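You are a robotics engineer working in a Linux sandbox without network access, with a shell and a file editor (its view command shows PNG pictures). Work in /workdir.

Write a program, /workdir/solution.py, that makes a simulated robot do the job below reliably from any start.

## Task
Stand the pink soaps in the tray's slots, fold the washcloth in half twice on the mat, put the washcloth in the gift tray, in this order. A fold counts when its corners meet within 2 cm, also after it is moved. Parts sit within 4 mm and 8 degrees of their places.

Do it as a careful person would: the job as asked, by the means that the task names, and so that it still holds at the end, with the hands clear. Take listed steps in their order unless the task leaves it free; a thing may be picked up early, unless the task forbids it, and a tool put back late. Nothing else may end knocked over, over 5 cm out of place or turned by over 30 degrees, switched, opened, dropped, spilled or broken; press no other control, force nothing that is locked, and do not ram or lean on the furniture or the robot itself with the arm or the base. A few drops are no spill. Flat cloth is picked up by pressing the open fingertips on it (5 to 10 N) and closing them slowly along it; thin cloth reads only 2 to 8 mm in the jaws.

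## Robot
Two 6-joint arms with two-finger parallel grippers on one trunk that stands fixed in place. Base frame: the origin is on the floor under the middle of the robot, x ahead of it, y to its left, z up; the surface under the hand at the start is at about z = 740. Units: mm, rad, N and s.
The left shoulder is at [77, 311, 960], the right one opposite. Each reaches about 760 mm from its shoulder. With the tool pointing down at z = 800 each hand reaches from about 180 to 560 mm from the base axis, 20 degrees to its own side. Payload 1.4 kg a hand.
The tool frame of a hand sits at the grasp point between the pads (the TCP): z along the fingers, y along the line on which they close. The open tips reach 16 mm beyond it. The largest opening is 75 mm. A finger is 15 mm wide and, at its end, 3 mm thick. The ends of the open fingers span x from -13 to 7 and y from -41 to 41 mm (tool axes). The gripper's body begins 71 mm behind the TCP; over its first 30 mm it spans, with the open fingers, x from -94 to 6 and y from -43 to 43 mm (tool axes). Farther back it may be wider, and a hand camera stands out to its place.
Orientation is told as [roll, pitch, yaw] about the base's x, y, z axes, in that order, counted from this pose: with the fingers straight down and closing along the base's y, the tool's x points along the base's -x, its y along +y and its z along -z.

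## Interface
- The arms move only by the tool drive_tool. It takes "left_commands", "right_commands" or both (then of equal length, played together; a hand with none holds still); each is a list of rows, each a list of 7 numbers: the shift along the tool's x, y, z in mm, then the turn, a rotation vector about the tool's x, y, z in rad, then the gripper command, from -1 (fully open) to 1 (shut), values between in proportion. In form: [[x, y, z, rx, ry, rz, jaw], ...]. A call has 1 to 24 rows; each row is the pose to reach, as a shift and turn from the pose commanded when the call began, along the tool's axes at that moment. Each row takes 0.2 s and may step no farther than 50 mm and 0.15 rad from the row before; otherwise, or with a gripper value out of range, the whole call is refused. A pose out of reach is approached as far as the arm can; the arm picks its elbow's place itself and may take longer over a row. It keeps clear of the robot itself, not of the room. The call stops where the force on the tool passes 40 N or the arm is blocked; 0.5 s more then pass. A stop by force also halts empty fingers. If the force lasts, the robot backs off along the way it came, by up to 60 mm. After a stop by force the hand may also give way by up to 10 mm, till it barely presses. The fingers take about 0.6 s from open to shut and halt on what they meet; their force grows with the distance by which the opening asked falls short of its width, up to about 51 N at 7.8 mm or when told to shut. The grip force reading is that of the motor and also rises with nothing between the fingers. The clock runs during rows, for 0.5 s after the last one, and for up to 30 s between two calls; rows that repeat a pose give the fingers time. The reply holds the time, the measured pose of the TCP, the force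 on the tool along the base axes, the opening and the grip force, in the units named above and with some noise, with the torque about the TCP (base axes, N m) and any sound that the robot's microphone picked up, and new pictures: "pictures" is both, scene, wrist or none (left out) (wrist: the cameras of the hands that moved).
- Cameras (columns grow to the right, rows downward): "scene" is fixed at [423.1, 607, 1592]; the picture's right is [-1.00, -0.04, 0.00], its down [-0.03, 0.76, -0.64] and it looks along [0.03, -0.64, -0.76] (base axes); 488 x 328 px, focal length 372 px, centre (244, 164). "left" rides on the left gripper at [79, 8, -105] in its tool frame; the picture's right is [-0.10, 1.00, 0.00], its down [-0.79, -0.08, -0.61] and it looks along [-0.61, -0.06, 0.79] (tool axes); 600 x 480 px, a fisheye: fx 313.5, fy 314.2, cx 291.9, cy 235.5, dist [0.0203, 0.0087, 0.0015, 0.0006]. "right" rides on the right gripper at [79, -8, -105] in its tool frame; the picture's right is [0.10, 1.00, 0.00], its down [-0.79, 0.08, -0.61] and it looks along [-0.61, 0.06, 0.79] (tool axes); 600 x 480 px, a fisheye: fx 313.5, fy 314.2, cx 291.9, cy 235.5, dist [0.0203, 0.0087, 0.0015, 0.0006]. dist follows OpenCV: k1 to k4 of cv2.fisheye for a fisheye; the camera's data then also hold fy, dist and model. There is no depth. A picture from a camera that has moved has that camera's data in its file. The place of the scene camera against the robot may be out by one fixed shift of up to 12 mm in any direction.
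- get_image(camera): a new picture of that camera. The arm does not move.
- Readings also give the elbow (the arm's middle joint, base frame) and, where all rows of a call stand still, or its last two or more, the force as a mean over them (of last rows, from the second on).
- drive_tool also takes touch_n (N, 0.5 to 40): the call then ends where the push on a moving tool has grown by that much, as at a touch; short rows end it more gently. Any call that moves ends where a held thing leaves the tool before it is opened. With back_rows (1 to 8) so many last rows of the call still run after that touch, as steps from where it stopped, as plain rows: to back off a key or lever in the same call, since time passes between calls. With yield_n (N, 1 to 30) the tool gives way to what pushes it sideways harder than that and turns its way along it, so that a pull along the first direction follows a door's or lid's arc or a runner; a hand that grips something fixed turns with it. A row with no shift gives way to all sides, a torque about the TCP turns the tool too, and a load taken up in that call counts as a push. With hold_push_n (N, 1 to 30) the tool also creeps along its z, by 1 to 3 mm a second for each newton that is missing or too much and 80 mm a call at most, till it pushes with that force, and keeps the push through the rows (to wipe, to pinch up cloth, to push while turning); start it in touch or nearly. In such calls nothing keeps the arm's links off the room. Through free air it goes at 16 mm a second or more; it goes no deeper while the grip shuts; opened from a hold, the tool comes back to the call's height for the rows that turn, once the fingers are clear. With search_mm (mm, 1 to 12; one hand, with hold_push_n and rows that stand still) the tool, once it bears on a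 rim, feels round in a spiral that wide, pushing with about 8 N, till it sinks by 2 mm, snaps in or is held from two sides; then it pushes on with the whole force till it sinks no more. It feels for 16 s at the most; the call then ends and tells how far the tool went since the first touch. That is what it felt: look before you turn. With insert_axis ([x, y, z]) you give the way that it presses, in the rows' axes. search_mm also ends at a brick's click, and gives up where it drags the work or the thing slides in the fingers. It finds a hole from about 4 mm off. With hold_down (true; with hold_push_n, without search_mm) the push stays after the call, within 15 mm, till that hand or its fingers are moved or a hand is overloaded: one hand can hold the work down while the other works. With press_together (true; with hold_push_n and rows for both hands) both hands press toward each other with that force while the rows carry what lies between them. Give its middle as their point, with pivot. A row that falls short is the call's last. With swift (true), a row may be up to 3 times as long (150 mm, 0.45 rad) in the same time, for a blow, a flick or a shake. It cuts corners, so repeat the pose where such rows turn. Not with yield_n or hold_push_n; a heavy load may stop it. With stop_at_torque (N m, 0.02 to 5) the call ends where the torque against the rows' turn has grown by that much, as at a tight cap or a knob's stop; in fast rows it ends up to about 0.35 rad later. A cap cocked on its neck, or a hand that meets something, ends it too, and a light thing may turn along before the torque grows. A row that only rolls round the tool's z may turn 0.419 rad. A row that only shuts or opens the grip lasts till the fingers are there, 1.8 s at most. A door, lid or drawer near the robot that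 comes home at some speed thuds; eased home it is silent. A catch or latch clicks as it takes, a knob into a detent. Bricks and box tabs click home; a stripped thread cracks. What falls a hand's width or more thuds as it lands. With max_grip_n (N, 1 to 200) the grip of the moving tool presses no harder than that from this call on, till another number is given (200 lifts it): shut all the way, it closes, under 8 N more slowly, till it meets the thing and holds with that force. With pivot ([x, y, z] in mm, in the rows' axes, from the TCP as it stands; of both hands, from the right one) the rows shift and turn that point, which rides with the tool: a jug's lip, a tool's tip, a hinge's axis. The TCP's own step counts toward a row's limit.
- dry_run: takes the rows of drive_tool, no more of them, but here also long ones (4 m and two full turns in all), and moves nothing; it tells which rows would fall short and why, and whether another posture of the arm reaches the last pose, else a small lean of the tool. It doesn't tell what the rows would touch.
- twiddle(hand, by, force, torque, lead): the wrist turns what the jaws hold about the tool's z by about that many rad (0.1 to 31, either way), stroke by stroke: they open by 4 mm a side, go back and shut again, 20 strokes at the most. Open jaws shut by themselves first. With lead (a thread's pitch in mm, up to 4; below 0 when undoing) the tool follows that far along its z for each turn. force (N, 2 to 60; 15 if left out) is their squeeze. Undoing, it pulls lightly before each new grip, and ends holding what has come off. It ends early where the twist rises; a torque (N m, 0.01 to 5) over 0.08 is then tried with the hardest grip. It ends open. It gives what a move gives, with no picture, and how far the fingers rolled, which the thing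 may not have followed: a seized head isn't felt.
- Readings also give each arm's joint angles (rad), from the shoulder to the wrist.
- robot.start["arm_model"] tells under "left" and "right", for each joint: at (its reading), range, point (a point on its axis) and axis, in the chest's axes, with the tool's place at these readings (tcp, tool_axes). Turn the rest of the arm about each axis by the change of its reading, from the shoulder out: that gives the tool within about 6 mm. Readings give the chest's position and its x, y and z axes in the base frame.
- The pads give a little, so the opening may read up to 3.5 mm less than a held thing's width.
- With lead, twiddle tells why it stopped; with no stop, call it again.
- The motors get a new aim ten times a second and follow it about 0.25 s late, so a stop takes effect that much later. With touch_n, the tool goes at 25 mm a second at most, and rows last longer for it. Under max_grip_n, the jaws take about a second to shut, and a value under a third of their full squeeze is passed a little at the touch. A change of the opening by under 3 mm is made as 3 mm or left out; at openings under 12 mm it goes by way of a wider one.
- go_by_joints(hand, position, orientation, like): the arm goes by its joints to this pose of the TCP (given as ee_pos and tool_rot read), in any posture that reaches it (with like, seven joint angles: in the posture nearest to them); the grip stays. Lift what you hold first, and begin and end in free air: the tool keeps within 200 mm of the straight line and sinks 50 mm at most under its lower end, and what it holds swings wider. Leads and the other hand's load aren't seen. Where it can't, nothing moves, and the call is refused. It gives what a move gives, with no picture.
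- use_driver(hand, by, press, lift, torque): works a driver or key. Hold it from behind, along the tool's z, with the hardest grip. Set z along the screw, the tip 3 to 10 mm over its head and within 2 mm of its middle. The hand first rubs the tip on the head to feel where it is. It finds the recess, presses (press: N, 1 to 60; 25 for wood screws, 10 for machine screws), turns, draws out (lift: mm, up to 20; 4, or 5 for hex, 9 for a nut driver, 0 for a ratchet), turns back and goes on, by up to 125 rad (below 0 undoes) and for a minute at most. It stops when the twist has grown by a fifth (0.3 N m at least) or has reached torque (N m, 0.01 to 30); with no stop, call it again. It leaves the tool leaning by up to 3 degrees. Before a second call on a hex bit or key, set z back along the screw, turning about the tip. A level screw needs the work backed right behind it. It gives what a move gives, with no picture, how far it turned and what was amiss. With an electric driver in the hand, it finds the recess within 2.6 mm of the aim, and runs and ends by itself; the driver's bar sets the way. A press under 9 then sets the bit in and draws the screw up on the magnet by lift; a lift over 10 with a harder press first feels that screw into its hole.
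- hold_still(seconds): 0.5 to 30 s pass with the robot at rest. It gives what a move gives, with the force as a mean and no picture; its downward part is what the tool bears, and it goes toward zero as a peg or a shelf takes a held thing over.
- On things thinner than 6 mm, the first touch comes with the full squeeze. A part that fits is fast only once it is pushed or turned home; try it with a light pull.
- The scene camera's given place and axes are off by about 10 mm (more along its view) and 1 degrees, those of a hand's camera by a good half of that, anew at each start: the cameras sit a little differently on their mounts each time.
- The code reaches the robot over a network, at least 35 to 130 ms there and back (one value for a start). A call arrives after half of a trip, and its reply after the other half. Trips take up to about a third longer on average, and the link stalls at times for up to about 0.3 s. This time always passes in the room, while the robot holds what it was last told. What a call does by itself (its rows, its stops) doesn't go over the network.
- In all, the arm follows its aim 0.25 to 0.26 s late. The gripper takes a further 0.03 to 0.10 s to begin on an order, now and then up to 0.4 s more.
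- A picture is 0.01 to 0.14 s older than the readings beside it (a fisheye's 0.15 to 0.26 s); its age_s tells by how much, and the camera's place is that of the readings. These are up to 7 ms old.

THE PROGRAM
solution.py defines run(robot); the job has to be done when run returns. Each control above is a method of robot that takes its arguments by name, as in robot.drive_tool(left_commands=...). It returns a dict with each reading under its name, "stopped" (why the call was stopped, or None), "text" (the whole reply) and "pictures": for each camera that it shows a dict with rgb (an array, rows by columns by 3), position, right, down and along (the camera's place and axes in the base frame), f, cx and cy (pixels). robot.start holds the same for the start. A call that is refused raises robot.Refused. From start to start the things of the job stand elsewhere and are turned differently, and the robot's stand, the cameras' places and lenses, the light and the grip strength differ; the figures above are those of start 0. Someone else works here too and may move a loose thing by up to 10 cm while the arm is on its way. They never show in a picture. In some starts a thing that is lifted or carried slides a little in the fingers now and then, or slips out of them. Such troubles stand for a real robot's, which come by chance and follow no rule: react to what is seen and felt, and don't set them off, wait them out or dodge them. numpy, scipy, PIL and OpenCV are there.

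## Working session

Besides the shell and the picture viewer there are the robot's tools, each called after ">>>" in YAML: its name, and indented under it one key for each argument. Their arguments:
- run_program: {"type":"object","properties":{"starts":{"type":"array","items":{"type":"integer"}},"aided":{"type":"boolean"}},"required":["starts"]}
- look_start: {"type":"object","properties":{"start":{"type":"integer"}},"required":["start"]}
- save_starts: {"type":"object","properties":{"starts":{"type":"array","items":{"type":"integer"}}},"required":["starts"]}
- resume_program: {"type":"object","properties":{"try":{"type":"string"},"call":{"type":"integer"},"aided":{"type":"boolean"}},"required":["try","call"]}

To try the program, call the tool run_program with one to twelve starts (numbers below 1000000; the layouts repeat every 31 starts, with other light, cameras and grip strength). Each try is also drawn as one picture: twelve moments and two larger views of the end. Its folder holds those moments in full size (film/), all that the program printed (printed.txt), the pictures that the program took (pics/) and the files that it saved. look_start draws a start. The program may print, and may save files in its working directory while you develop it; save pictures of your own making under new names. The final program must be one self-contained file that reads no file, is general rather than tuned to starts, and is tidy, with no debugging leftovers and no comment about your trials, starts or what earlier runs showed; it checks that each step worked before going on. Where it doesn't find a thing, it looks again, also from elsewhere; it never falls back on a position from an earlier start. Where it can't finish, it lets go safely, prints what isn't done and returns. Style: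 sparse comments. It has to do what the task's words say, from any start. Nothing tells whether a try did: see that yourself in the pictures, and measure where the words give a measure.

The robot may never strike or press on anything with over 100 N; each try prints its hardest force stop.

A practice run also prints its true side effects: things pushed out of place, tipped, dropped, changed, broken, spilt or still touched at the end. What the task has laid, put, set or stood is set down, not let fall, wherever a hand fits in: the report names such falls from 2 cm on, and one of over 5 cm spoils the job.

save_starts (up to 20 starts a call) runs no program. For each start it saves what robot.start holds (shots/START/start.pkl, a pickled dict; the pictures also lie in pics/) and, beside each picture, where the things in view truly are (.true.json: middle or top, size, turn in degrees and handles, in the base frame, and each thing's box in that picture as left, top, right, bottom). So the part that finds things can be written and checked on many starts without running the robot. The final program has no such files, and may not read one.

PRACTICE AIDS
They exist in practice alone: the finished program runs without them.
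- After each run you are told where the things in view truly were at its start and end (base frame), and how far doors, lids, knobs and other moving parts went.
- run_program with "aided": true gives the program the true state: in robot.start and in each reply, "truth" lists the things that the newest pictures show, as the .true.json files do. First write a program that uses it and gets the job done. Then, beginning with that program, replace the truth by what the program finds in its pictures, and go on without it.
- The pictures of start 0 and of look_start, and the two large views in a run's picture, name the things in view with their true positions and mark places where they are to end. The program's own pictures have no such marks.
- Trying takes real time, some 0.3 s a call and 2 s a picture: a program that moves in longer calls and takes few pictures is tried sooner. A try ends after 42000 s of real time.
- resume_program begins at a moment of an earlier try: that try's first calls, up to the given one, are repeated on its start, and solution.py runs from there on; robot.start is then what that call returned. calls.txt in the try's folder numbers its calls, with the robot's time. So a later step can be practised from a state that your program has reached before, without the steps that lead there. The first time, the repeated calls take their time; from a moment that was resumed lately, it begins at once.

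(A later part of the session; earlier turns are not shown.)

>>> run_program:
  starts: [10,13,14,16]
  aided: true

```text
start 10: the program ran to its end; ended at 991 s after 607 calls; force stops 0; side effects: none; picture: runs/058_start10/film.png
truly, at the start (base frame, mm): gift tray middle [421.0, -287.0, 756.0], turned -84.0 degrees; guest soap middle [305.0, 183.0, 767.0], turned 2.0 degrees; guest soap middle [499.0, 148.0, 767.0], turned 168.0 degrees; guest soap middle [443.0, 204.0, 767.0], turned -178.0 degrees; guest soap middle [611.0, 164.0, 767.0], turned -14.0 degrees; washcloth middle [423.0, -45.0, 762.0], its own corners [[435.0, -42.0, 745.0], [510.0, -128.0, 745.0], [305.0, -41.0, 745.0], [429.0, 93.0, 746.0]], 39% lying open; mat top [438.0, -40.0, 742.0], turned -90.0 degrees; gift tray top [418.0, -253.0, 747.0], turned -84.0 degrees; brown mailer right front ear middle [319.0, 433.0, 741.0], turned to -0.0 degrees (shut 90.0, open 0.0); brown mailer front wall middle [318.0, 540.0, 741.0], turned to 0.0 degrees (shut 90.0, open 0.0); brown mailer right outer wall middle [397.0, 424.0, 741.0], turned to -0.0 degrees (shut 90.0, open 0.0); brown mailer right wall top middle [397.0, 393.0, 741.0], turned to -0.0 degrees (shut 90.0, open 0.0); brown mailer right inner wall middle [397.0, 363.0, 741.0], turned to -0.0 degrees (shut 90.0, open 0.0); brown mailer middle [397.0, 540.0, 741.0], turned -90.0 degrees; brown mailer right back ear middle [475.0, 433.0, 741.0], turned to 0.0 degrees (shut 90.0, open 0.0); brown mailer left front ear middle [319.0, 647.0, 741.0], turned to -0.0 degrees (shut 90.0, open 0.0)
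truly, at the end (base frame, mm): gift tray middle [420.0, -286.0, 756.0], turned -85.0 degrees; guest soap middle [503.0, -373.0, 772.0], turned -85.0 degrees; guest soap middle [454.0, -377.0, 772.0], turned 95.0 degrees; guest soap middle [403.0, -382.0, 772.0], turned 94.0 degrees; guest soap middle [353.0, -386.0, 772.0], turned -85.0 degrees; washcloth middle [417.0, -230.0, 768.0], its own corners [[409.0, -341.0, 750.0], [418.0, -242.0, 754.0], [345.0, -142.0, 745.0], [404.0, -342.0, 755.0]], 32% lying open; mat top [438.0, -40.0, 742.0], turned -90.0 degrees; gift tray top [417.0, -252.0, 747.0], turned -85.0 degrees; brown mailer right front ear middle [319.0, 433.0, 741.0], turned to -0.0 degrees (shut 90.0, open 0.0); brown mailer right wall top middle [397.0, 393.0, 741.0], turned to -0.0 degrees (shut 90.0, open 0.0); brown mailer right inner wall middle [397.0, 363.0, 741.0], turned to -0.0 degrees (shut 90.0, open 0.0); brown mailer right outer wall middle [397.0, 424.0, 741.0], turned to -0.0 degrees (shut 90.0, open 0.0); brown mailer front wall middle [318.0, 540.0, 741.0], turned to 0.0 degrees (shut 90.0, open 0.0); banded soap bar middle [398.0, 270.0, 755.0], turned -4.0 degrees; brown mailer middle [397.0, 540.0, 741.0], turned -90.0 degrees; brown mailer right back ear middle [475.0, 433.0, 741.0], turned to 0.0 degrees (shut 90.0, open 0.0)
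truly, parts that move: brown mailer right front ear turns from 90 (shut) to 0 (open) degrees: -0 at the start, -0 to -0 on the way, -0 at the end; brown mailer front wall turns from 90 (shut) to 0 (open) degrees: 0 at the start, 0 to 0 on the way, 0 at the end; brown mailer right outer wall turns from 90 (shut) to 0 (open) degrees: -0 at the start, -0 to -0 on the way, -0 at the end; brown mailer right wall top turns from 90 (shut) to 0 (open) degrees: -0 at the start, -0 to -0 on the way, -0 at the end; brown mailer right inner wall turns from 90 (shut) to 0 (open) degrees: -0 at the start, -0 to -0 on the way, -0 at the end; brown mailer right back ear turns from 90 (shut) to 0 (open) degrees: 0 at the start, 0 to 0 on the way, 0 at the end; brown mailer left front ear turns from 90 (shut) to 0 (open) degrees: -0 at the start, -0 to -0 on the way, -0 at the end; brown mailer right lid wing turns from 90 (shut) to 0 (open) degrees: 0 at the start, 0 to 0 on the way, 0 at the end
Not done: folding the washcloth, laying it in the tray (would unfold).

start 13: the program ran to its end; ended at 1118 s after 656 calls; force stops 0; side effects: none; picture: runs/058_start13/film.png
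truly, at the start (base frame, mm): gift tray middle [543.0, -320.0, 756.0], turned 26.0 degrees; guest soap middle [394.0, 170.0, 767.0], turned 107.0 degrees; guest soap middle [544.0, 200.0, 767.0], turned 19.0 degrees; guest soap middle [341.0, 298.0, 767.0], turned 110.0 degrees; guest soap middle [630.0, 235.0, 767.0], turned 94.0 degrees; washcloth middle [441.0, -27.0, 760.0], its own corners [[454.0, -25.0, 745.0], [529.0, -109.0, 745.0], [321.0, -20.0, 745.0], [446.0, 112.0, 746.0]], 40% lying open; mat top [488.0, -40.0, 742.0], turned -90.0 degrees; gift tray top [512.0, -335.0, 746.0], turned 26.0 degrees; brown mailer right front ear middle [369.0, 433.0, 741.0], turned to -0.0 degrees (shut 90.0, open 0.0); brown mailer front wall middle [368.0, 540.0, 741.0], turned to 0.0 degrees (shut 90.0, open 0.0); brown mailer right outer wall middle [447.0, 424.0, 741.0], turned to -0.0 degrees (shut 90.0, open 0.0); brown mailer right wall top middle [447.0, 393.0, 741.0], turned to -0.0 degrees (shut 90.0, open 0.0); brown mailer right inner wall middle [447.0, 363.0, 741.0], turned to -0.0 degrees (shut 90.0, open 0.0); brown mailer middle [447.0, 540.0, 741.0], turned -90.0 degrees; brown mailer left front ear middle [369.0, 647.0, 741.0], turned to -0.0 degrees (shut 90.0, open 0.0); banded soap bar middle [448.0, 270.0, 755.0], turned -4.0 degrees
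truly, at the end (base frame, mm): gift tray middle [540.0, -319.0, 756.0], turned 25.0 degrees; guest soap middle [656.0, -346.0, 772.0], turned 26.0 degrees; guest soap middle [614.0, -255.0, 774.0], turned 25.0 degrees; guest soap middle [635.0, -301.0, 773.0], turned -155.0 degrees; guest soap middle [592.0, -211.0, 774.0], turned 26.0 degrees; washcloth middle [401.0, 9.0, 765.0], its own corners [[367.0, 90.0, 745.0], [325.0, 4.0, 756.0], [413.0, 39.0, 785.0], [373.0, 56.0, 751.0]], 22% lying open; mat top [488.0, -40.0, 742.0], turned -90.0 degrees; gift tray top [509.0, -333.0, 746.0], turned 25.0 degrees; brown mailer right front ear middle [369.0, 433.0, 741.0], turned to -0.0 degrees (shut 90.0, open 0.0); brown mailer front wall middle [368.0, 540.0, 741.0], turned to 0.0 degrees (shut 90.0, open 0.0); brown mailer right wall top middle [447.0, 393.0, 741.0], turned to -0.0 degrees (shut 90.0, open 0.0); brown mailer right inner wall middle [447.0, 363.0, 741.0], turned to -0.0 degrees (shut 90.0, open 0.0); brown mailer right outer wall middle [447.0, 424.0, 741.0], turned to -0.0 degrees (shut 90.0, open 0.0); banded soap bar middle [448.0, 270.0, 755.0], turned -4.0 degrees; brown mailer middle [447.0, 540.0, 741.0], turned -90.0 degrees; brown mailer right back ear middle [525.0, 433.0, 741.0], turned to 0.0 degrees (shut 90.0, open 0.0)
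truly, parts that move: brown mailer right front ear turns from 90 (shut) to 0 (open) degrees: -0 at the start, -0 to -0 on the way, -0 at the end; brown mailer front wall turns from 90 (shut) to 0 (open) degrees: 0 at the start, 0 to 0 on the way, 0 at the end; brown mailer right outer wall turns from 90 (shut) to 0 (open) degrees: -0 at the start, -0 to -0 on the way, -0 at the end; brown mailer right wall top turns from 90 (shut) to 0 (open) degrees: -0 at the start, -0 to -0 on the way, -0 at the end; brown mailer right inner wall turns from 90 (shut) to 0 (open) degrees: -0 at the start, -0 to -0 on the way, -0 at the end; brown mailer left front ear turns from 90 (shut) to 0 (open) degrees: -0 at the start, -0 to -0 on the way, -0 at the end; brown mailer right back ear turns from 90 (shut) to 0 (open) degrees: 0 at the start, 0 to 0 on the way, 0 at the end; brown mailer right lid wing turns from 90 (shut) to 0 (open) degrees: 0 at the start, 0 to 0 on the way, 0 at the end
Not done: folding the washcloth, laying it in the tray (would unfold).

start 14: the program ran to its end; ended at 1014 s after 642 calls; force stops 0; side effects: none; picture: runs/058_start14/film.png
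truly, at the start (base frame, mm): gift tray middle [474.0, -243.0, 756.0], turned 121.0 degrees; guest soap middle [268.0, 230.0, 767.0], turned -87.0 degrees; guest soap middle [425.0, 219.0, 767.0], turned 175.0 degrees; guest soap middle [623.0, 161.0, 767.0], turned 36.0 degrees; guest soap middle [257.0, 311.0, 767.0], turned 106.0 degrees; washcloth middle [341.0, 23.0, 760.0], its own corners [[354.0, 25.0, 745.0], [429.0, -59.0, 745.0], [221.0, 30.0, 745.0], [346.0, 162.0, 746.0]], 40% lying open; mat top [388.0, 10.0, 742.0], turned -90.0 degrees; gift tray top [491.0, -272.0, 746.0], turned 121.0 degrees; banded soap bar middle [348.0, 320.0, 755.0], turned -4.0 degrees; brown mailer right inner wall middle [347.0, 413.0, 741.0], turned to -0.0 degrees (shut 90.0, open 0.0); brown mailer right wall top middle [347.0, 443.0, 741.0], turned to -0.0 degrees (shut 90.0, open 0.0); brown mailer right outer wall middle [347.0, 474.0, 741.0], turned to -0.0 degrees (shut 90.0, open 0.0); brown mailer right front ear middle [270.0, 483.0, 741.0], turned to -0.0 degrees (shut 90.0, open 0.0); brown mailer right back ear middle [425.0, 483.0, 741.0], turned to 0.0 degrees (shut 90.0, open 0.0); brown mailer right lid wing middle [504.0, 493.0, 741.0], turned to 0.0 degrees (shut 90.0, open 0.0)
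truly, at the end (base frame, mm): gift tray middle [473.0, -244.0, 756.0], turned 121.0 degrees; guest soap middle [489.0, -126.0, 774.0], turned -59.0 degrees; guest soap middle [445.0, -150.0, 774.0], turned 120.0 degrees; guest soap middle [360.0, -203.0, 774.0], turned -60.0 degrees; guest soap middle [403.0, -176.0, 774.0], turned 121.0 degrees; washcloth middle [467.0, -298.0, 760.0], its own corners [[396.0, -282.0, 787.0], [386.0, -286.0, 757.0], [385.0, -279.0, 749.0], [396.0, -265.0, 780.0]], 25% lying open; mat top [388.0, 10.0, 742.0], turned -90.0 degrees; gift tray top [490.0, -273.0, 746.0], turned 121.0 degrees; brown mailer right front ear middle [270.0, 483.0, 741.0], turned to -0.0 degrees (shut 90.0, open 0.0); banded soap bar middle [348.0, 320.0, 755.0], turned -4.0 degrees; brown mailer right inner wall middle [347.0, 413.0, 741.0], turned to -0.0 degrees (shut 90.0, open 0.0); brown mailer right wall top middle [347.0, 443.0, 741.0], turned to -0.0 degrees (shut 90.0, open 0.0); brown mailer right outer wall middle [347.0, 474.0, 741.0], turned to -0.0 degrees (shut 90.0, open 0.0); brown mailer front wall middle [269.0, 590.0, 741.0], turned to 0.0 degrees (shut 90.0, open 0.0); brown mailer right back ear middle [425.0, 483.0, 741.0], turned to 0.0 degrees (shut 90.0, open 0.0); brown mailer middle [347.0, 590.0, 741.0], turned -90.0 degrees
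truly, parts that move: brown mailer right inner wall turns from 90 (shut) to 0 (open) degrees: -0 at the start, -0 to -0 on the way, -0 at the end; brown mailer right wall top turns from 90 (shut) to 0 (open) degrees: -0 at the start, -0 to -0 on the way, -0 at the end; brown mailer right outer wall turns from 90 (shut) to 0 (open) degrees: -0 at the start, -0 to -0 on the way, -0 at the end; brown mailer right front ear turns from 90 (shut) to 0 (open) degrees: -0 at the start, -0 to -0 on the way, -0 at the end; brown mailer right back ear turns from 90 (shut) to 0 (open) degrees: 0 at the start, 0 to 0 on the way, 0 at the end; brown mailer right lid wing turns from 90 (shut) to 0 (open) degrees: 0 at the start, 0 to 0 on the way, 0 at the end; brown mailer front wall turns from 90 (shut) to 0 (open) degrees: 0 at the start, 0 to 0 on the way, 0 at the end; brown mailer lid turns from 90 (shut) to 0 (open) degrees: -0 at the start, -0 to -0 on the way, -0 at the end
Not done: folding the washcloth, laying it in the tray (would unfold).

start 16: the program ran to its end; ended at 1145 s after 680 calls; force stops 0; side effects: none; picture: runs/058_start16/film.png
truly, at the start (base frame, mm): gift tray middle [455.0, -348.0, 755.0], turned -170.0 degrees; guest soap middle [251.0, 270.0, 767.0], turned 67.0 degrees; guest soap middle [353.0, 187.0, 767.0], turned -115.0 degrees; guest soap middle [282.0, 183.0, 767.0], turned 49.0 degrees; guest soap middle [474.0, 196.0, 767.0], turned 15.0 degrees; washcloth middle [408.0, -32.0, 763.0], its own corners [[421.0, -36.0, 745.0], [473.0, -130.0, 745.0], [286.0, 6.0, 745.0], [418.0, 95.0, 746.0]], 35% lying open; mat top [388.0, -40.0, 742.0], turned -90.0 degrees; gift tray top [488.0, -342.0, 745.0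], turned -170.0 degrees; banded soap bar middle [348.0, 270.0, 755.0], turned -4.0 degrees; brown mailer right inner wall middle [347.0, 363.0, 741.0], turned to -0.0 degrees (shut 90.0, open 0.0); brown mailer right wall top middle [347.0, 393.0, 741.0], turned to -0.0 degrees (shut 90.0, open 0.0); brown mailer right outer wall middle [347.0, 424.0, 741.0], turned to -0.0 degrees (shut 90.0, open 0.0); brown mailer right front ear middle [269.0, 433.0, 741.0], turned to -0.0 degrees (shut 90.0, open 0.0); brown mailer right back ear middle [425.0, 433.0, 741.0], turned to 0.0 degrees (shut 90.0, open 0.0)
truly, at the end (base frame, mm): gift tray middle [453.0, -348.0, 755.0], turned -170.0 degrees; guest soap middle [347.0, -290.0, 772.0], turned -171.0 degrees; guest soap middle [364.0, -388.0, 772.0], turned -170.0 degrees; guest soap middle [373.0, -438.0, 772.0], turned -171.0 degrees; guest soap middle [356.0, -340.0, 772.0], turned 10.0 degrees; washcloth middle [462.0, -361.0, 761.0], its own corners [[392.0, -309.0, 748.0], [388.0, -312.0, 775.0], [396.0, -308.0, 773.0], [408.0, -292.0, 760.0]], 24% lying open; mat top [388.0, -40.0, 742.0], turned -90.0 degrees; gift tray top [486.0, -342.0, 745.0], turned -170.0 degrees; brown mailer right front ear middle [269.0, 433.0, 741.0], turned to -0.0 degrees (shut 90.0, open 0.0); brown mailer right wall top middle [347.0, 393.0, 741.0], turned to -0.0 degrees (shut 90.0, open 0.0); brown mailer right outer wall middle [347.0, 424.0, 741.0], turned to -0.0 degrees (shut 90.0, open 0.0); brown mailer right inner wall middle [347.0, 363.0, 741.0], turned to -0.0 degrees (shut 90.0, open 0.0); banded soap bar middle [348.0, 270.0, 755.0], turned -4.0 degrees; brown mailer middle [347.0, 540.0, 741.0], turned -90.0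 degrees; brown mailer right back ear middle [425.0, 433.0, 741.0], turned to 0.0 degrees (shut 90.0, open 0.0); brown mailer back wall middle [426.0, 540.0, 741.0], turned to -0.0 degrees (shut 90.0, open 0.0)
truly, parts that move: brown mailer right inner wall turns from 90 (shut) to 0 (open) degrees: -0 at the start, -0 to -0 on the way, -0 at the end; brown mailer right wall top turns from 90 (shut) to 0 (open) degrees: -0 at the start, -0 to -0 on the way, -0 at the end; brown mailer right outer wall turns from 90 (shut) to 0 (open) degrees: -0 at the start, -0 to -0 on the way, -0 at the end; brown mailer right front ear turns from 90 (shut) to 0 (open) degrees: -0 at the start, -0 to -0 on the way, -0 at the end; brown mailer right back ear turns from 90 (shut) to 0 (open) degrees: 0 at the start, 0 to 0 on the way, 0 at the end; brown mailer front wall turns from 90 (shut) to 0 (open) degrees: 0 at the start, 0 to 0 on the way, 0 at the end; brown mailer right lid wing turns from 90 (shut) to 0 (open) degrees: 0 at the start, 0 to 0 on the way, 0 at the end; brown mailer back wall turns from 90 (shut) to 0 (open) degrees: -0 at the start, -0 to -0 on the way, -0 at the end
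Not done: folding the washcloth, laying it in the tray (would unfold).
```

```bash
cd /workdir; cat > dev/t59.py <<'EOF'
# transfers by variant: corners (bottom first) before and after
import glob,re,numpy as np,sys,collections
def C(l): return np.array([list(map(float,m.split(','))) for m in re.findall(r'\((-?\d+,-?\d+,-?\d+)\)',l.split(' C ')[1])])
sp=lambda c:max(np.hypot(*(p-q)[:2]) for p in c for q in c)
fmt=lambda c:' '.join('%3.0f,%3.0f'%tuple(p[:2]) for p in c)
res=collections.defaultdict(list)
for f in sorted(glob.glob('/workdir/runs/%s*/log.txt'%sys.argv[1])):
    a=None;o=None;v='-'
    for l in open(f):
        if 'VARIANT' in l: v=l.split('VARIANT')[1].strip()
        if 'STOW C' in l:
            a=C(l)
            if o is None: o=np.argsort(a[:,2])
        elif a is not None and '] shut' in l and ' C ' in l: w=re.search(r'shut \(([\d.]+)',l).group(1)
        elif a is not None and 'IN TRAY' in l and ' C ' in l:
            b=C(l); d=(b-a)[o,:2]; d-=d[1:3].mean(0)
            print(f.split('/')[-2][4:].ljust(8),v.ljust(18),'before',fmt(a[o]-a[o][1:3].mean(0)),'| change',fmt(d),'| %3.0f -> %3.0f'%(sp(a),sp(b)),'z',b[o,2].astype(int),'w',w); a=None
EOF
python3 dev/t59.py 058
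```

```text
start10  (-42, 0, 75, 75)   before   4,  2   0, -2  -0,  2   8,  4 | change  -4, -2  -2, -0   2,  0   1, -2 |   9 ->  11 z [ 4 11 18 26] w 11.9
start10  (-42, -11, 64, 64) before   0, -1  -2, -2   2,  2   8,  2 | change  14, -4   8,  2  -8, -2 -10,  0 |  11 ->  21 z [14 18 30 39] w 11.9
start10  (-42, 0, 75, 62)   before  14, -4   6, -0  -6,  0  -2,  2 | change -19, 38  -2, -0   2,  0  -3, -2 |  21 ->  36 z [ 3  4  9 16] w 9.9
start10  (-13, 0, 75, 62)   before  -5, 34   4, -1  -4,  1  -5,  0 | change  26,-22  -2,  6   2, -6  -2,-32 |  36 ->  53 z [3 3 3 8] w 12.8
start10  (-42, 0, 75, 75)   before  22, 12   2,  6  -2, -6  -8,-32 | change -20, 37  10, 13 -10,-13  -6, -2 |  53 ->  84 z [3 2 3 9] w 13.0
start10  (-42, -11, 64, 64) before   2, 50  12, 18 -12,-18 -13,-34 | change -32,  7   2,  1  -2, -1   2,  0 |  84 ->  92 z [3 3 3 7] w 13.0
start10  (-42, 0, 75, 62)   before -30, 56  14, 20 -14,-20 -10,-34 | change   5,-17   4,  0  -4,  0  -2,  4 |  92 ->  70 z [3 3 3 3] w 12.4
start10  (-13, 0, 75, 62)   before -24, 40  18, 20 -18,-20 -12,-30 | change   6, 12  -4,  2   4, -2   2, -0 |  70 ->  82 z [3 2 3 3] w 13.3
start13  (-13, 0, 75, 62)   before   2,  8   0,  2  -0, -2   2, 10 | change   2, -4   2, -4  -2,  4  -4,  0 |  12 ->  14 z [ 3  6 15 30] w 11.2
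start13  (-42, 0, 75, 75)   before   4,  4   2, -2  -2,  2  -2, 10 | change   2,  2  -0,  4   0, -4  -2, -2 |  14 ->  10 z [ 3  5 19 29] w 10.9
start13  (-42, -11, 64, 64) before   6,  6   2,  1  -2, -1  -4,  8 | change  -4, 22   0, -0  -0,  0  -6, -6 |  10 ->  29 z [ 9 13 24 36] w 12.3
start13  (-42, 0, 75, 62)   before   2, 28   2,  0  -2, -0 -11,  2 | change  -4,  1   0,  2  -0, -2  -4,-12 |  29 ->  41 z [10  3 16 29] w 9.9
start13  (-13, 0, 75, 62)   before  -2, 28   2,  2  -2, -2 -16,-10 | change   5, -2   1, -2  -1,  2  -3,  0 |  41 ->  42 z [16  3 11 27] w 13.7
start13  (-42, 0, 75, 75)   before   4, 26   4,  1  -4, -1 -18,-10 | change  -1,  8   5,  5  -5, -5 -14, 45 |  42 ->  50 z [ 9  3  3 15] w 2.9
start13  (-42, -11, 64, 64) before   2, 34   8,  6  -8, -6 -32, 35 | change  25,-19  30,-21 -30, 21  50,-22 |  50 ->  83 z [ 9  3 19 42] w 6.1
start13  (-42, 0, 75, 62)   before  28, 15  38,-15 -38, 15  18, 13 | change  -4, -4  -3, -6   3,  6  37, 32 |  83 ->  93 z [ 9  3 27 41] w 3.0
start14  (-42, 0, 75, 75)   before  -2,  4   0, -2  -0,  2  -6, 10 | change  -4,  2  -2,  1   2, -1   4, -5 |  14 ->  10 z [ 3  8 15 29] w 11.5
start14  (-42, -11, 64, 64) before  -7,  6  -1, -2   1,  2  -2,  6 | change   7,-17  -2,  0   2,  0   6, -3 |  10 ->  14 z [ 3 16 23 37] w 11.5
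start14  (-42, 0, 75, 62)   before   0,-10  -3, -2   3,  2   4,  2 | change  -4,  2  -2, -2   2,  2  -4, 14 |  14 ->  25 z [ 3 10 25 36] w 12.2
start14  (-13, 0, 75, 62)   before  -4, -9  -4, -3   4,  3  -0, 16 | change  -4, 12  -2, -0   2,  0  -0,  4 |  25 ->  25 z [ 3  8 27 36] w 12.8
start14  (-42, 0, 75, 75)   before  -9,  4  -6, -4   6,  4  -1, 20 | change   0, -1   4, -2  -4,  2  -8,  3 |  25 ->  30 z [ 3  6 30 34] w 12.5
start14  (-42, -11, 64, 64) before  -8,  2  -2, -6   2,  6 -10, 24 | change  -1,  2   1, -2  -1,  2   0,  2 |  30 ->  35 z [ 3  4 23 29] w 12.2
start14  (-42, 0, 75, 62)   before -10,  4  -0, -8   0,  8 -10, 26 | change   0, -5   0, -1  -0,  1  -4,  1 |  35 ->  38 z [ 3  7 22 28] w 12.5
start14  (-13, 0, 75, 62)   before  -9, -1   0, -9   0,  9 -13, 27 | change  -6, 16  -2,  4   2, -4   4, -4 |  38 ->  28 z [10  5 32 43] w 12.2
start14  tray               before -14, 14  -2, -4   2,  4 -10, 22 | change  11,-22   2, -9  -2,  9  -3, 11 |  28 ->  49 z [ 7 13 26 30] w 13.0
start16  (-42, 0, 75, 62)   before  -4, 12  -1,  4   1, -4  -3, 12 | change  -2,  1  -0,  3   0, -3   4,-14 |  17 ->  21 z [ 3  7  6 20] w 12.2
start16  (-13, 0, 75, 62)   before  -6, 12  -2,  8   2, -8   0, -2 | change  41, -6   1, -3  -1,  3  -6, 15 |  21 ->  41 z [ 3 20 30 33] w 12.9
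start16  (-42, 0, 75, 75)   before  36,  6  -0,  4   0, -4  -6, 12 | change  -2,  4  -1, -3   1,  3  -3,  5 |  41 ->  43 z [ 3 17 27 30] w 13.8
start16  (-42, -11, 64, 64) before  34, 10  -2,  2   2, -2  -8, 18 | change   4,  6   0, -2  -0,  2   0,  2 |  43 ->  46 z [ 3 13 23 24] w 12.8
start16  (-42, 0, 75, 62)   before  38, 16  -1,  0   1,  0  -8, 19 | change  -4, -6   0, -4  -0,  4  -2,  4 |  46 ->  47 z [ 4 25 33 31] w 14.8
start16  (-13, 0, 75, 62)   before  34, 10  -0, -4   0,  4 -10, 22 | change -32, -6  -0, -2   0,  2   0,  2 |  47 ->  31 z [ 3 20 29 28] w 13.4
start16  (-42, 0, 75, 75)   before   2,  4  -1, -5   1,  5 -10, 25 | change  -6,  2  -0, -0   0,  0  -2, -2 |  31 ->  31 z [ 4 16 28 28] w 11.7
start16  (-42, -11, 64, 64) before  -4,  6  -2, -6   2,  6 -12, 24 | change  -0,-12   2, -2  -2,  2  -2, -2 |  31 ->  33 z [11 25 31 21] w 10.5
start16  tray               before  -5, -5   1, -8  -1,  8 -13, 22 | change   5, -4   0,  2   0, -2  -3,  8 |  33 ->  42 z [ 6 15 22 21] w 12.1
```

```bash
cd /workdir; cat src/d_soaps.py; for s in 10 13 14 16; do grep -i "rise\|SITS\|high\|SOAPS DONE" runs/058_start$s/log.txt | cut -c1-150; done
```

```text
# ---------------------------------------------------------------- planning the soaps' ways

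HOVER = 60.0
SOAP_GRIP_N = 30
GRASP_KINDS = [(across, lean) for across in (0, 1) for lean in np.radians(np.arange(-50, 66, 5))]
STANDING_TWINS = rot_z(np.array([0, np.pi]))
LYING_TWINS = np.array([rot_y(a) @ twin for a in np.arange(4) * np.pi / 2 for twin in STANDING_TWINS])
NO_LOAD = np.zeros((0, 3))


def grasp_on_soap(across, lean):
    """The tool's pose in the soap's frame, with the fingers on its broad faces or across its width."""
    R = hand_turn(across * np.pi / 2, lean)
    return np.array([0, 0, 20.0]) - 9 * R[:, 2] * [1, 1, 0], R


def grasp_width(across):
    return 2 * SOAP_HALF[1 - across]


def slot_pose(tray, index):
    """Where a soap is when it stands in a slot."""
    return compose(tray, (np.array([SLOT_X, SLOT_YS[index], TRAY_FLOOR + SOAP_HALF[2]]), np.eye(3)))


def tray_box(tray):
    return Box(compose(tray, (UP * TRAY_HEIGHT / 2, np.eye(3))), [*TRAY_HALF, TRAY_HEIGHT / 2])


def grasp_costs(rig, arm, places, twins, grasp, width, things):
    """How awkward a grasp is at each twin of each place of a soap."""
    p, R = np.array([place[0] for place in places]), np.array([place[1] for place in places])
    pose = compose((p[:, None], R[:, None] @ twins), grasp)
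    low, high = (arm.joints(shifted(pose, z * UP)) for z in (0, HOVER))
    margin = np.minimum(joint_margin(low), joint_margin(high))
    costs, fine = np.full(margin.shape, np.inf), margin > 0.04
    if fine.any():
        centres, radii = arm.body(low[fine], width + 20, NO_LOAD)
        room = np.minimum(rig.room((centres + np.where(radii > 0, 0, 9)[:, None] * UP, radii), things),
                          rig.room(arm.body(high[fine], width + 20, NO_LOAD), things))
        cost = 0.6 * np.arccos(-grasp[1][2, 2]) ** 2 + 8 * np.maximum(0.3 - margin[fine], 0) + 0.4 * np.maximum(9 - room, 0)
        costs[fine] = np.where(room > 3, cost + width / 300, np.inf)
    return costs


def resting_places(mat, things):
    """Free, level places on the bench where a soap can be stood on its way."""
    places = []
    for x, y in itertools.product(np.arange(-130, 240, 35), np.arange(-400, 300, 35)):
        centre, edge = to_world(mat, [x, y, 0]), max(abs(x), abs(y)) - MAT_HALF
        if abs(edge) > 32 and all(thing.gap(at_height(centre, 750)) > 52 for thing in things):
            centre[2] = (MAT_Z if edge < 0 else TABLE_Z) + SOAP_HALF[2]
            places += [(centre, rot_z(yaw)) for yaw in np.arange(6) * np.pi / 6]
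    return places


class Ways:
    """The easiest ways into one slot, straight or by standing a soap down and taking it anew."""

    def __init__(self, rig, slot, things):
        self.rig, self.things = rig, things
        self.places = [slot] + resting_places(rig.mat, things)
        self.grasps = [(arm, grasp_on_soap(*kind), grasp_width(kind[0])) for arm in rig.arms for kind in GRASP_KINDS]
        costs = np.array([grasp_costs(rig, arm, self.places, STANDING_TWINS, *rest, things).min(1) for arm, *rest in self.grasps])
        self.from_place = np.r_[0.0, np.full(len(self.places) - 1, np.inf)]
        for _ in range(3):
            self.from_place[1:] = 2.0 + (costs[:, 1:] + (costs + self.from_place).min(1)[:, None]).min(0)
        self.from_grasp = (costs + self.from_place).min(1)

    def pick(self, soap, things, blocked):
        """The whole cost, the arm, the twin of the soap's pose, the grasp on that and its width. Poses like the blocked ones cost more."""
        twins = STANDING_TWINS if abs(soap[1][2, 1]) < 0.7 else LYING_TWINS
        costs = np.array([grasp_costs(self.rig, arm, [soap], twins, *rest, things)[0] for arm, *rest in self.grasps])
        costs += self.from_grasp[:, None]
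        turns = soap[1] @ twins @ np.array([grasp[1] for _, grasp, _ in self.grasps])[:, None]
        for p, R in blocked:
            costs += 3 * (norm(p - soap[0]) < 60) * ((turns * R).sum((-1, -2)) > 2.3)
        index, twin = np.unravel_index(costs.argmin(), costs.shape)
        arm, grasp, width = self.grasps[index]
        return costs.min(), arm, (soap[0], soap[1] @ twins[twin]), grasp, width

    def place(self, arm, grasp, width):
        """Where to stand a soap that is held so, and whether that is the slot; None if nowhere."""
        costs = grasp_costs(self.rig, arm, self.places, STANDING_TWINS, grasp, width, self.things) + np.minimum(self.from_place, 50)[:, None]
        index, twin = np.unravel_index(costs.argmin(), costs.shape)
        centre, R = self.places[index]
        return ((centre, R @ STANDING_TWINS[twin]), index == 0) if np.isfinite(costs.min()) else None


# ---------------------------------------------------------------- the soaps

SLOT_DEPTH = TRAY_HEIGHT - TRAY_FLOOR
# A soap stands either on its slot's floor or, wedged, well over this height above it.
SEATED = 5.5
SLOT_SEARCH = [(0, 0), (0, 0), (2.5, 0), (-2.5, 0), (0, 2), (0, -2), (5, 0), (-5, 0), (2.5, 2), (-2.5, -2), (2.5, -2), (-2.5, 2)]


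class Soaps:
    """Stands the soaps in the tray's slots."""

    def __init__(self, rig):
        self.rig = rig
        self.tray, self.filled, self.loose, self.heaps = None, [], [], []
        self.held = self.grasp = self.pattern = self.scene = None
        self.blocked = []

    def run(self):
        surprises = 0
        self.take_stock()
        while len(self.filled) < len(SLOT_YS):
            try:
                self.advance()
                if len(self.filled) == len(SLOT_YS):
                    self.inspect_tray()
            except Surprise as surprise:
                note('SURPRISE', surprise)  #dev
                surprises += 1
                if surprises > 14:
                    raise Trouble(str(surprise))
                self.take_stock()

    def things(self, without=None):
        soaps = [slot_pose(self.tray, i) for i in self.filled] + [soap for soap in self.loose if soap is not without]
        return [tray_box(self.tray)] + self.heaps + [Box(soap, SOAP_HALF) for soap in soaps]

    def inspect_tray(self):
        """Find the tray and which of its slots are filled; gives the views taken."""
        rig = self.rig
        rig.park(*rig.arms)
        self.scene = rig.scene_view()
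        views = [self.scene]
        first = find_tray(views, self.tray, self.filled)
        spots = [pose[0] for pose in (first and first.pose, self.tray) if pose]
        for spot in spots + [to_world(rig.mat, [x, -290, 0]) for x in (0, 150, -100)]:
            close = rig.look(rig.right, at_height(spot, 765), 320, 3, 140)
            views += close
            fit = find_tray(close, self.tray, self.filled) if close else None
            keep_views('tray', views, fit and fit.pose)  #dev
            if fit:
                snap_fit('tray', fit, 260, 1)  #dev
                self.tray = fit.pose
                self.filled = [i for i in range(len(SLOT_YS)) if self.slot_is_covered(close, i) and (i in self.filled or self.rise(close, i) < SEATED)]
                note('tray', show_pose(self.tray), fit.support, fit.in_sight, self.filled)  #dev
                rig.park(rig.right)
                return views
        raise Trouble("the tray was not found")

    def check_tray(self):
        """Inspect the tray if the scene camera shows wood in other places than it did."""
        views, points = (self.scene, self.rig.scene_view()), Grid(self.tray[0], 220, 4).points(TABLE_Z + TRAY_HEIGHT / 2)
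        clear = np.all([view.look_up(view.open * view.lit * (1 - view.yellow()), points) > 0.9 for view in views], axis=0)
        before, now = (view.look_up(view.wood(), points) for view in views)
        changed = ndimage.binary_opening(clear & (np.abs(now - before) > 0.7), iterations=1)
        note('  tray?', changed.sum(), (clear & (before > 0.5)).sum())  #dev
        if changed.sum() > 150:
            self.inspect_tray()

    def refit_tray(self, views, filled):
        return Fit(views, functools.partial(tray_model, filled=filled), self.tray, [4, 4, 1.5, 0.005, 0.005, 0.02], (10, 6, 4, 3, 3))

    def rise(self, views, slot):
        """How much too high the soap in a slot stands; the slot's depth if it doesn't show in it."""
        home = slot_pose(self.refit_tray(views, self.filled + [slot]).pose, slot)
        fit = max((Fit(views, soap_top_model, shifted(home, z * UP), [1, 0.7, 8, 0.02, 0.03, 0.02], (10, 7, 4, 3, 3), home[1]) for z in (0, SLOT_DEPTH)),
                  key=lambda fit: fit.support)
        note('  rise', slot, diff(fit.pose, home), fit.support)  #dev
        return fit.pose[0][2] - home[0][2] if fit.support >= 22 else SLOT_DEPTH

    def slot_is_covered(self, views, index):
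        soap = slot_pose(self.tray, index)
        points = to_world(soap, np.array(list(itertools.product((-20, 0, 20), (-7, 7), (8, 22)))))[None]
        cover = hull(views, [soap_mask(view, norm(view.pose[0] - soap[0])) for view in views], points, 0.5).mean()
        note('  slot cover', index, cover)  #dev
        return cover > 0.65

    def take_stock(self):
        rig = self.rig
        views = self.inspect_tray()
        wanted = len(SLOT_YS) - len(self.filled) - (self.held is not None)
        outlooks = [(rig.left, -80, 270), (rig.left, 90, 260), (rig.left, 0, 60), (rig.right, 120, -60), (rig.right, -80, -200), (rig.left, 0, 420)]
        for count, (arm, x, y) in enumerate(outlooks):
            rig.park(rig.other(arm))
            views += rig.look(arm, to_world(rig.mat, [x, y, 20]), 330, 2, 110)
            if count:
                self.loose = [soap for soap in find_soaps(views) if all(norm(soap[0] - slot_pose(self.tray, i)[0]) > 20 for i in self.filled)]
                if len(self.loose) >= wanted:
                    break
        keep_views('stock', views, self.tray, self.loose)  #dev
        self.heaps = [find_heap(views, [view.yellow() for view in views], 785),
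                      find_heap(views, [without_holes(view.green() * view.open) for view in views], 772)]
        note('heaps', [int(h.mask.sum() * 25) for h in self.heaps])  #dev

    def advance(self):
        """Bring one soap into a slot, or a step nearer to it."""
        rig = self.rig
        if not self.loose and self.held is None:
            raise Surprise("no more soaps were found")
        empty = [i for i in range(len(SLOT_YS)) if i not in self.filled]
        for slot in sorted(empty, key=lambda i: -norm(slot_pose(self.tray, i)[0] - arm_base(-1))):
            ways = Ways(rig, slot_pose(self.tray, slot), self.things())
            if self.held is not None:
                break
            picks = [ways.pick(soap, self.things(soap), self.blocked) for soap in self.loose]
            best = int(np.argmin([pick[0] for pick in picks]))
            if np.isfinite(picks[best][0]):
                note('PICK slot', slot, picks[best][0], picks[best][1].name, show_pose(picks[best][2]), picks[best][4], np.degrees(np.arccos(-picks[best][3][1][2, 2])))  #dev
                self.loose.pop(best)
                self.take(*picks[best][1:])
                ways.things = self.things()
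                break
        else:
            raise Trouble("no soap can be brought to the slots that are still empty")
        arm, width, in_hand = self.held
        target = ways.place(arm, inverse(in_hand), width) or ways.place(arm, self.grasp, width)
        if target is None:
            raise Trouble("there is nowhere to stand the soap that is held")
        note('PLACE', show_pose(target[0]), target[1])  #dev
        if target[1]:
            self.insert(target[0], slot)
        else:
            self.stand_down(target[0])

    def take(self, arm, soap, grasp, width):
        rig = self.rig
        rig.park(rig.other(arm))
        rig.swing({arm: arm.joints(shifted(compose(soap, grasp), HOVER * UP))}, {arm: width + 20})
        view = rig.view(arm)
        fit = fit_resting_soap([view], soap, 4, (14, 9, 6, 4, 3, 3))
        keep_views('hover', [view], soap)  #dev
        if fit is None or norm(fit.pose[0] - soap[0]) > 12:
            raise Surprise("a soap is no longer where it was")
        note('hover', diff(fit.pose, soap), fit.support, fit.in_sight, fit.cover)  #dev
        soap = fit.pose
        pose = compose(soap, grasp)
        self.grip(arm, pose, width)
        close = rig.view(arm)
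        keep_views('closed', [close], arm.pose, soap, grasp)  #dev
        guess = Pattern(view, soap).follow(close, compose(arm.pose, self.squared(compose(inverse(arm.pose), soap), grasp)), arm.pose[1], turns=False)
        fit = Fit([close.unmasked()], soap_model, guess, [0.7, 0.5, 0.7, 0.003, 0.004, 0.003], (4, 3, 3), arm.pose[1])
        note('in hand', diff(fit.pose, soap), fit.support)  #dev
        self.grasp, self.pattern = grasp, Pattern(close, fit.pose)
        self.hold(arm, width, compose(inverse(arm.pose), fit.pose))
        self.withdraw(arm, pose)
        self.check_grip()

    def grip(self, arm, pose, width):
        rig = self.rig
        rig.settle({arm: shifted(pose, 32 * UP)}, 1.5)
        if not rig.follow({arm: [pose]}, 14) or arm.pose[0][2] > pose[0][2] + 9:
            self.blocked.append(pose)
            self.withdraw(arm, pose)
            raise Surprise("the fingers met something on the way to a soap")
        rig.stay([arm], 6, {arm: [0] * 6}, max_grip_n=SOAP_GRIP_N)
        note('gripped', arm.width, diff(arm.pose, pose))  #dev
        if abs(arm.width - width + 1) > 4:
            rig.stay([arm], 3, {arm: min(arm.width + 20, FULL_OPENING)})
            self.withdraw(arm, pose)
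            raise Surprise("the fingers missed a soap")

    @staticmethod
    def squared(in_hand, grasp):
        """A soap's pose in the hand once the fingers have centred it and turned it to their faces."""
        ideal = inverse(grasp)[1]
        return in_hand[0] * [1, 0, 1], rot_y(rotvec(in_hand[1] @ ideal.T)[1]) @ ideal

    def hold(self, arm, width, in_hand):
        self.held, arm.load = (arm, width, in_hand), Box(in_hand, SOAP_HALF).corners()

    def withdraw(self, arm, pose):
        self.rig.follow({arm: [shifted(pose, HOVER * UP)]}, 18, pushes={arm: np.zeros(3)})

    def check_grip(self):
        arm, width, _ = self.held
        if abs(arm.width - width + 1) > 4:
            self.held, arm.load = None, NO_LOAD
            self.rig.stay([arm], 3, {arm: FULL_OPENING})
            raise Surprise("a soap slipped out of the fingers")

    def measure_held(self):
        """Look at the soap in the hand; gives the view."""
        self.check_grip()
        arm, width, in_hand = self.held
        view = self.rig.view(arm)
        keep_views('over', [view], arm.pose, in_hand, self.tray)  #dev
        self.hold(arm, width, compose(inverse(arm.pose), self.pattern.follow(view, compose(arm.pose, in_hand), arm.pose[1])))
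        return view

    def hover_over(self, target):
        """Carry the soap over a place and look at both."""
        arm, _, in_hand = self.held
        self.rig.swing({arm: arm.joints(shifted(compose(target, inverse(in_hand)), HOVER * UP))})
        return self.measure_held()

    def let_go(self, pose):
        arm, width, _ = self.held
        self.rig.stay([arm], 4, {arm: width + 14}, {arm: np.zeros(3)})
        self.held, arm.load = None, NO_LOAD
        self.withdraw(arm, pose)

    def stand_down(self, target):
        rig, arm = self.rig, self.held[0]
        view = self.hover_over(target)
        around = Grid(target[0], 30, 3).points(TABLE_Z + 2)
        if view.look_up((1 - view.plain()) * view.lit * view.open, around).mean() > 0.2:
            raise Surprise("something lies where a soap was to be stood")
        pose = compose(target, inverse(self.held[2]))
        rig.follow({arm: [shifted(pose, 10 * UP)]}, 18)
        rig.follow({arm: [pose]}, 6, pushes={arm: -2.5 * UP})
        soap = compose(arm.pose, self.held[2])
        note('stood', diff(soap, target))  #dev
        self.let_go(pose)
        self.loose.append((at_height(soap[0], target[0][2]), rot_z(heading(soap[1][:, 0]))))

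    def stand_aside(self):
        """Stand a soap that is still held on a free place."""
        if self.held is not None:
            arm, width, in_hand = self.held
            places = resting_places(self.rig.mat, self.things())
            costs = grasp_costs(self.rig, arm, places, STANDING_TWINS, inverse(in_hand), width, self.things())
            index, twin = np.unravel_index(costs.argmin(), costs.shape)
            if np.isfinite(costs.min()):
                self.stand_down((places[index][0], places[index][1] @ STANDING_TWINS[twin]))

    def insert(self, target, slot):
        rig, (arm, width, _) = self.rig, self.held
        for offset in SLOT_SEARCH:
            fit = self.refit_tray([self.hover_over(target)], self.filled)
            snap_fit('slot', fit, False, 1)  #dev
            note('slot', offset, diff(fit.pose, self.tray), fit.support, fit.in_sight)  #dev
            if fit.support < max(25, 0.25 * fit.in_sight):
                raise Surprise("the tray is no longer where it was")
            place = compose(compose(fit.pose, compose(inverse(self.tray), target)), (np.array([*offset, 0.0]), np.eye(3)))
            in_hand = self.held[2]
            pose = compose(place, inverse(in_hand))
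            if not self.lower_into_slot(arm, pose):
                self.withdraw(arm, pose)
                continue
            self.check_grip()
            self.let_go(pose)
            view = rig.view(arm)
            keep_views('released', [view], arm.pose, place)  #dev
            rise = self.rise([view], slot)
            if rise >= SEATED:
                rise = min(rise, self.rise(rig.look(arm, place[0], 230, 2), slot))
            if rise < SEATED:
                self.filled.append(slot)
                return
            note('SITS HIGH')  #dev
            pose = shifted(pose, rise * UP)
            rig.swing({arm: arm.joints(shifted(pose, HOVER * UP))}, {arm: width + 20})
            self.grip(arm, pose, width)
            self.hold(arm, width, in_hand)
            self.withdraw(arm, pose)
            break
        self.stand_aside()
        raise Surprise("a soap does not go into its slot")

    def lower_into_slot(self, arm, pose):
        """Whether the soap gets past the slot's rim and down to its floor."""
        rig = self.rig
        rig.settle({arm: shifted(pose, (SLOT_DEPTH + 5) * UP)}, 0.7, 4)
        entered = rig.follow({arm: [shifted(pose, (SLOT_DEPTH - 12) * UP)]}, 6) and arm.pose[0][2] < pose[0][2] + SLOT_DEPTH - 5.5
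        note('entering', arm.pose[0] - pose[0], arm.force)  #dev
        if entered: entered = rig.follow({arm: [pose]}, 6, pushes={arm: -3 * UP}); note('seated', arm.pose[0] - pose[0], arm.force); return entered and arm.pose[0][2] < pose[0][2] + 5  #dev
        return entered and rig.follow({arm: [pose]}, 6, pushes={arm: -3 * UP}) and arm.pose[0][2] < pose[0][2] + 5


[80 141s]   rise 3 [-0.71 -0.72  0.23  0.15 -0.29  0.12] 105
[97 171s]   rise 2 [-0.43  0.37  0.42 -0.24 -0.2   0.01] 91
[131 232s]   rise 1 [-0.09 -0.46 -0.12 -0.09 -0.17 -0.78] 55
[163 293s]   rise 0 [-0.15 -0.73 -0.3  -0.2  -0.16 -1.35] 85
[173 314s] SOAPS DONE
[373 646s] SURPRISE a corner of the washcloth can't be made out
[83 152s]   rise 0 [-0.95  0.14 -0.59 -0.    0.97  0.38] 91
[92 171s] SURPRISE a soap slipped out of the fingers
[119 223s] SURPRISE a soap slipped out of the fingers
[169 319s]   rise 1 [-1.16  0.27  0.93 -0.51  0.16 -0.47] 88
[205 384s]   rise 2 [ 0.12  0.59  0.46 -0.64  1.13 -0.35] 93
[229 430s] SURPRISE a soap slipped out of the fingers
[266 494s]   rise 3 [ 0.07  0.51 -0.01 -0.98 -0.89  0.36] 92
[276 519s] SOAPS DONE
[642 1099s] SURPRISE the fingers missed the washcloth
[84 148s]   rise 0 [ 0.02  0.32  0.91  0.24 -0.43 -0.01] 76
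[112 197s]   rise 1 [ 0.42  0.68  0.13  0.3   0.71 -0.43] 111
[139 244s]   rise 2 [ 0.57  0.49  0.85  0.44 -0.12 -0.18] 123
[161 280s]   rise 3 [ 1.13 -0.13  3.67  0.25 -0.17 -0.37] 128
[171 301s] SOAPS DONE
[588 939s] SURPRISE a corner of the washcloth can't be made out
[84 162s]   rise 3 [ 1.05  0.04  0.16 -0.02  0.05 -0.51] 111
[101 194s]   rise 2 [ 1.15 -0.64  0.42  0.37  0.25  0.37] 115
[117 224s]   rise 1 [ 0.54  0.07  0.66 -0.1   0.3  -0.11] 109
[150 288s]   rise 0 [ 0.75 -0.71  1.55 -0.04  0.03 -0.65] 116
[159 305s] SOAPS DONE
[631 1082s] SURPRISE a corner of the washcloth can't be made out
```

View /workdir/runs/058_start14/film.png

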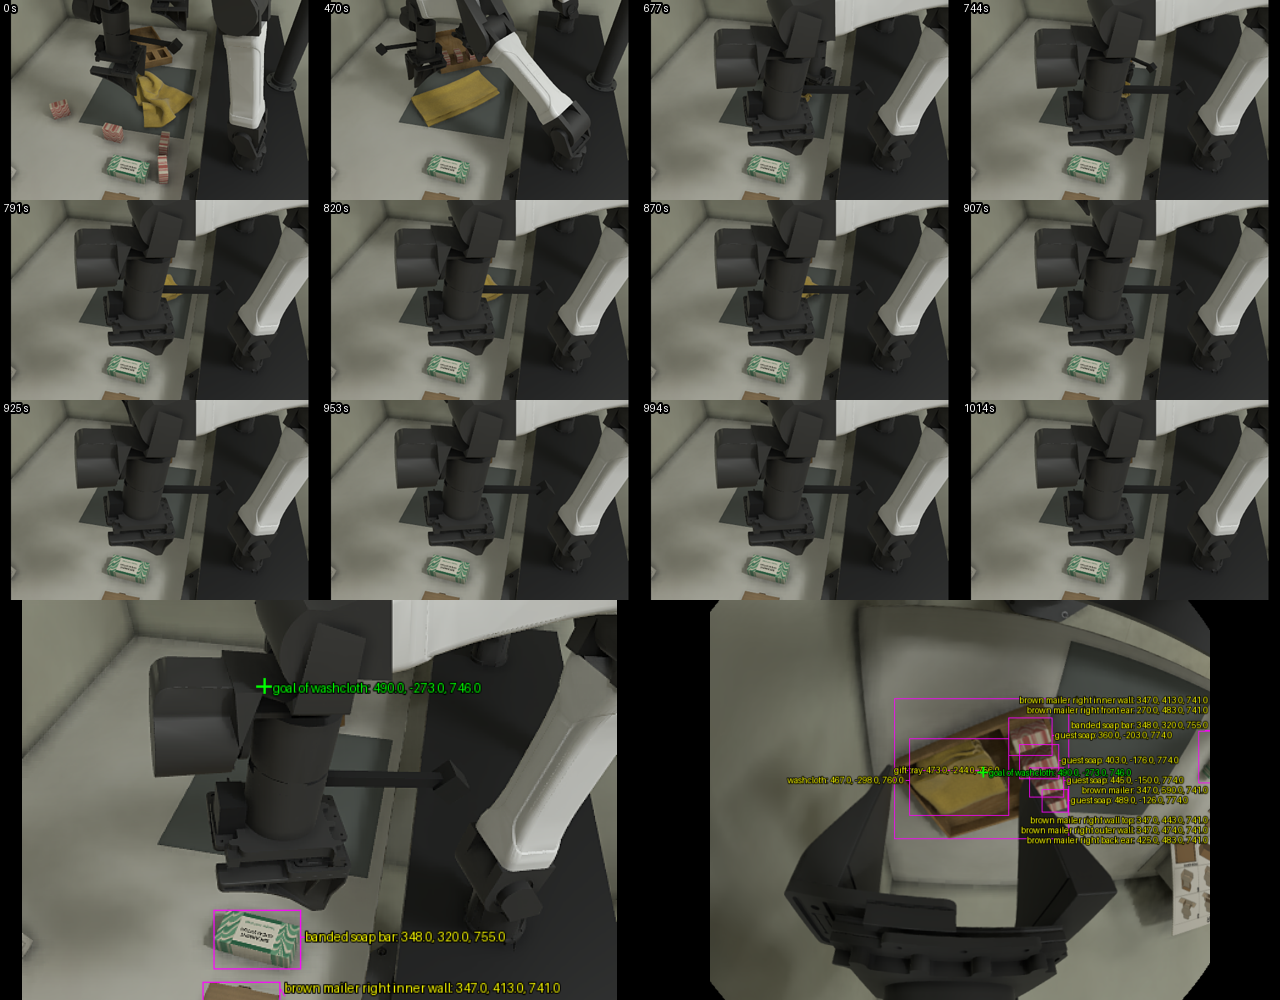

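```bash
cd /workdir; grep -n "seated\|entering" runs/058_start1[34]/log.txt | cut -c1-150; grep -n "^SOAP_\|^TRAY_\|^SLOT_\|^BED\|^TABLE_Z\|^MAT_\|^LAYER\|^CLOTH" src/*.py
```

```text
runs/058_start13/log.txt:26:[79 148s] entering [ 0.37 -0.62 16.32] [-0.5 -0.5  0.9]
runs/058_start13/log.txt:27:[80 149s] seated [-1.52 -1.17 -2.9 ] [-7.4  0.4  4.5]
runs/058_start13/log.txt:88:[165 314s] entering [-0.23 -0.48 14.07] [ 0.  -1.3  1.3]
runs/058_start13/log.txt:89:[166 316s] seated [-0.26 -1.   -1.27] [-7.9  0.3  3.9]
runs/058_start13/log.txt:116:[201 380s] entering [-1.37 -0.84 14.5 ] [ 0.7 -0.8  0.8]
runs/058_start13/log.txt:117:[202 381s] seated [-0.9  -0.36  4.89] [-1.1 -0.4  4.1]
runs/058_start13/log.txt:160:[262 490s] entering [ 0.44 -0.13 15.8 ] [ 0.5 -0.2  1. ]
runs/058_start13/log.txt:161:[263 491s] seated [-1.16 -0.47 -0.47] [ 1.9 -0.7  3.7]
runs/058_start14/log.txt:26:[80 143s] entering [ 1.15  1.45 15.88] [-0.3 -1.   0.4]
runs/058_start14/log.txt:27:[81 145s] seated [-1.09  0.88 -1.45] [-3.  -0.9  3.4]
runs/058_start14/log.txt:43:[100 180s] entering [-0.26 -0.02 20.53] [-1.   2.   3.7]
runs/058_start14/log.txt:50:[108 192s] entering [ 0.99 -0.62 14.26] [-2.1  2.2  0.6]
runs/058_start14/log.txt:51:[109 194s] seated [ 0.91 -0.84  2.98] [ 1.4 -0.8  5.5]
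runs/058_start14/log.txt:67:[127 227s] entering [-0.19 -0.21 23.67] [-1.1  2.4  3.7]
runs/058_start14/log.txt:74:[135 239s] entering [ 0.01 -0.7  16.19] [ 3.1 -4.2  0.5]
runs/058_start14/log.txt:75:[136 241s] seated [-0.68  0.69  2.83] [ 0.3 -0.3  5.3]
runs/058_start14/log.txt:88:[151 267s] entering [-0.23 -0.73 21.49] [-1.1  1.7  5.4]
runs/058_start14/log.txt:93:[157 275s] entering [ 0.   -0.66 13.97] [-0.2  1.   0.5]
runs/058_start14/log.txt:94:[158 277s] seated [-1.18  0.78 -0.32] [ 0.9 -0.6  3.9]
src/a_geometry.py:14:TABLE_Z = 740.0
src/a_geometry.py:15:MAT_Z = 742.0
src/a_geometry.py:16:MAT_HALF = 170.0
src/a_geometry.py:19:TRAY_HALF = np.array([130.0, 104.0])
src/a_geometry.py:20:TRAY_HEIGHT = 30.0
src/a_geometry.py:21:TRAY_FLOOR = 5.0
src/a_geometry.py:22:SLOT_X = 94.0
src/a_geometry.py:23:SLOT_YS = (-75.0, -25.0, 25.0, 75.0)
src/a_geometry.py:24:SLOT_HALF = np.array([28.0, 13.0])
src/a_geometry.py:25:BED_X, BED_HALF = -34.0, np.array([90.0, 98.0])
src/a_geometry.py:26:BED_HALF = np.array([90.0, 98.0])
src/a_geometry.py:27:SOAP_HALF = np.array([27.0, 12.0, 27.0])
src/a_geometry.py:28:SOAP_ROUNDING = 2.0
src/d_soaps.py:4:SOAP_GRIP_N = 30
src/d_soaps.py:92:SLOT_DEPTH = TRAY_HEIGHT - TRAY_FLOOR
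src/d_soaps.py:95:SLOT_SEARCH = [(0, 0), (0, 0), (2.5, 0), (-2.5, 0), (0, 2), (0, -2), (5, 0), (-5, 0), (2.5, 2), (-2.5, -2), (2.5, -2), (-2.5, 2)]
src/e_cloth_sight.py:5:CLOTH_HALF = 137.75
src/e_cloth_sight.py:7:LAYER = 6.0
```

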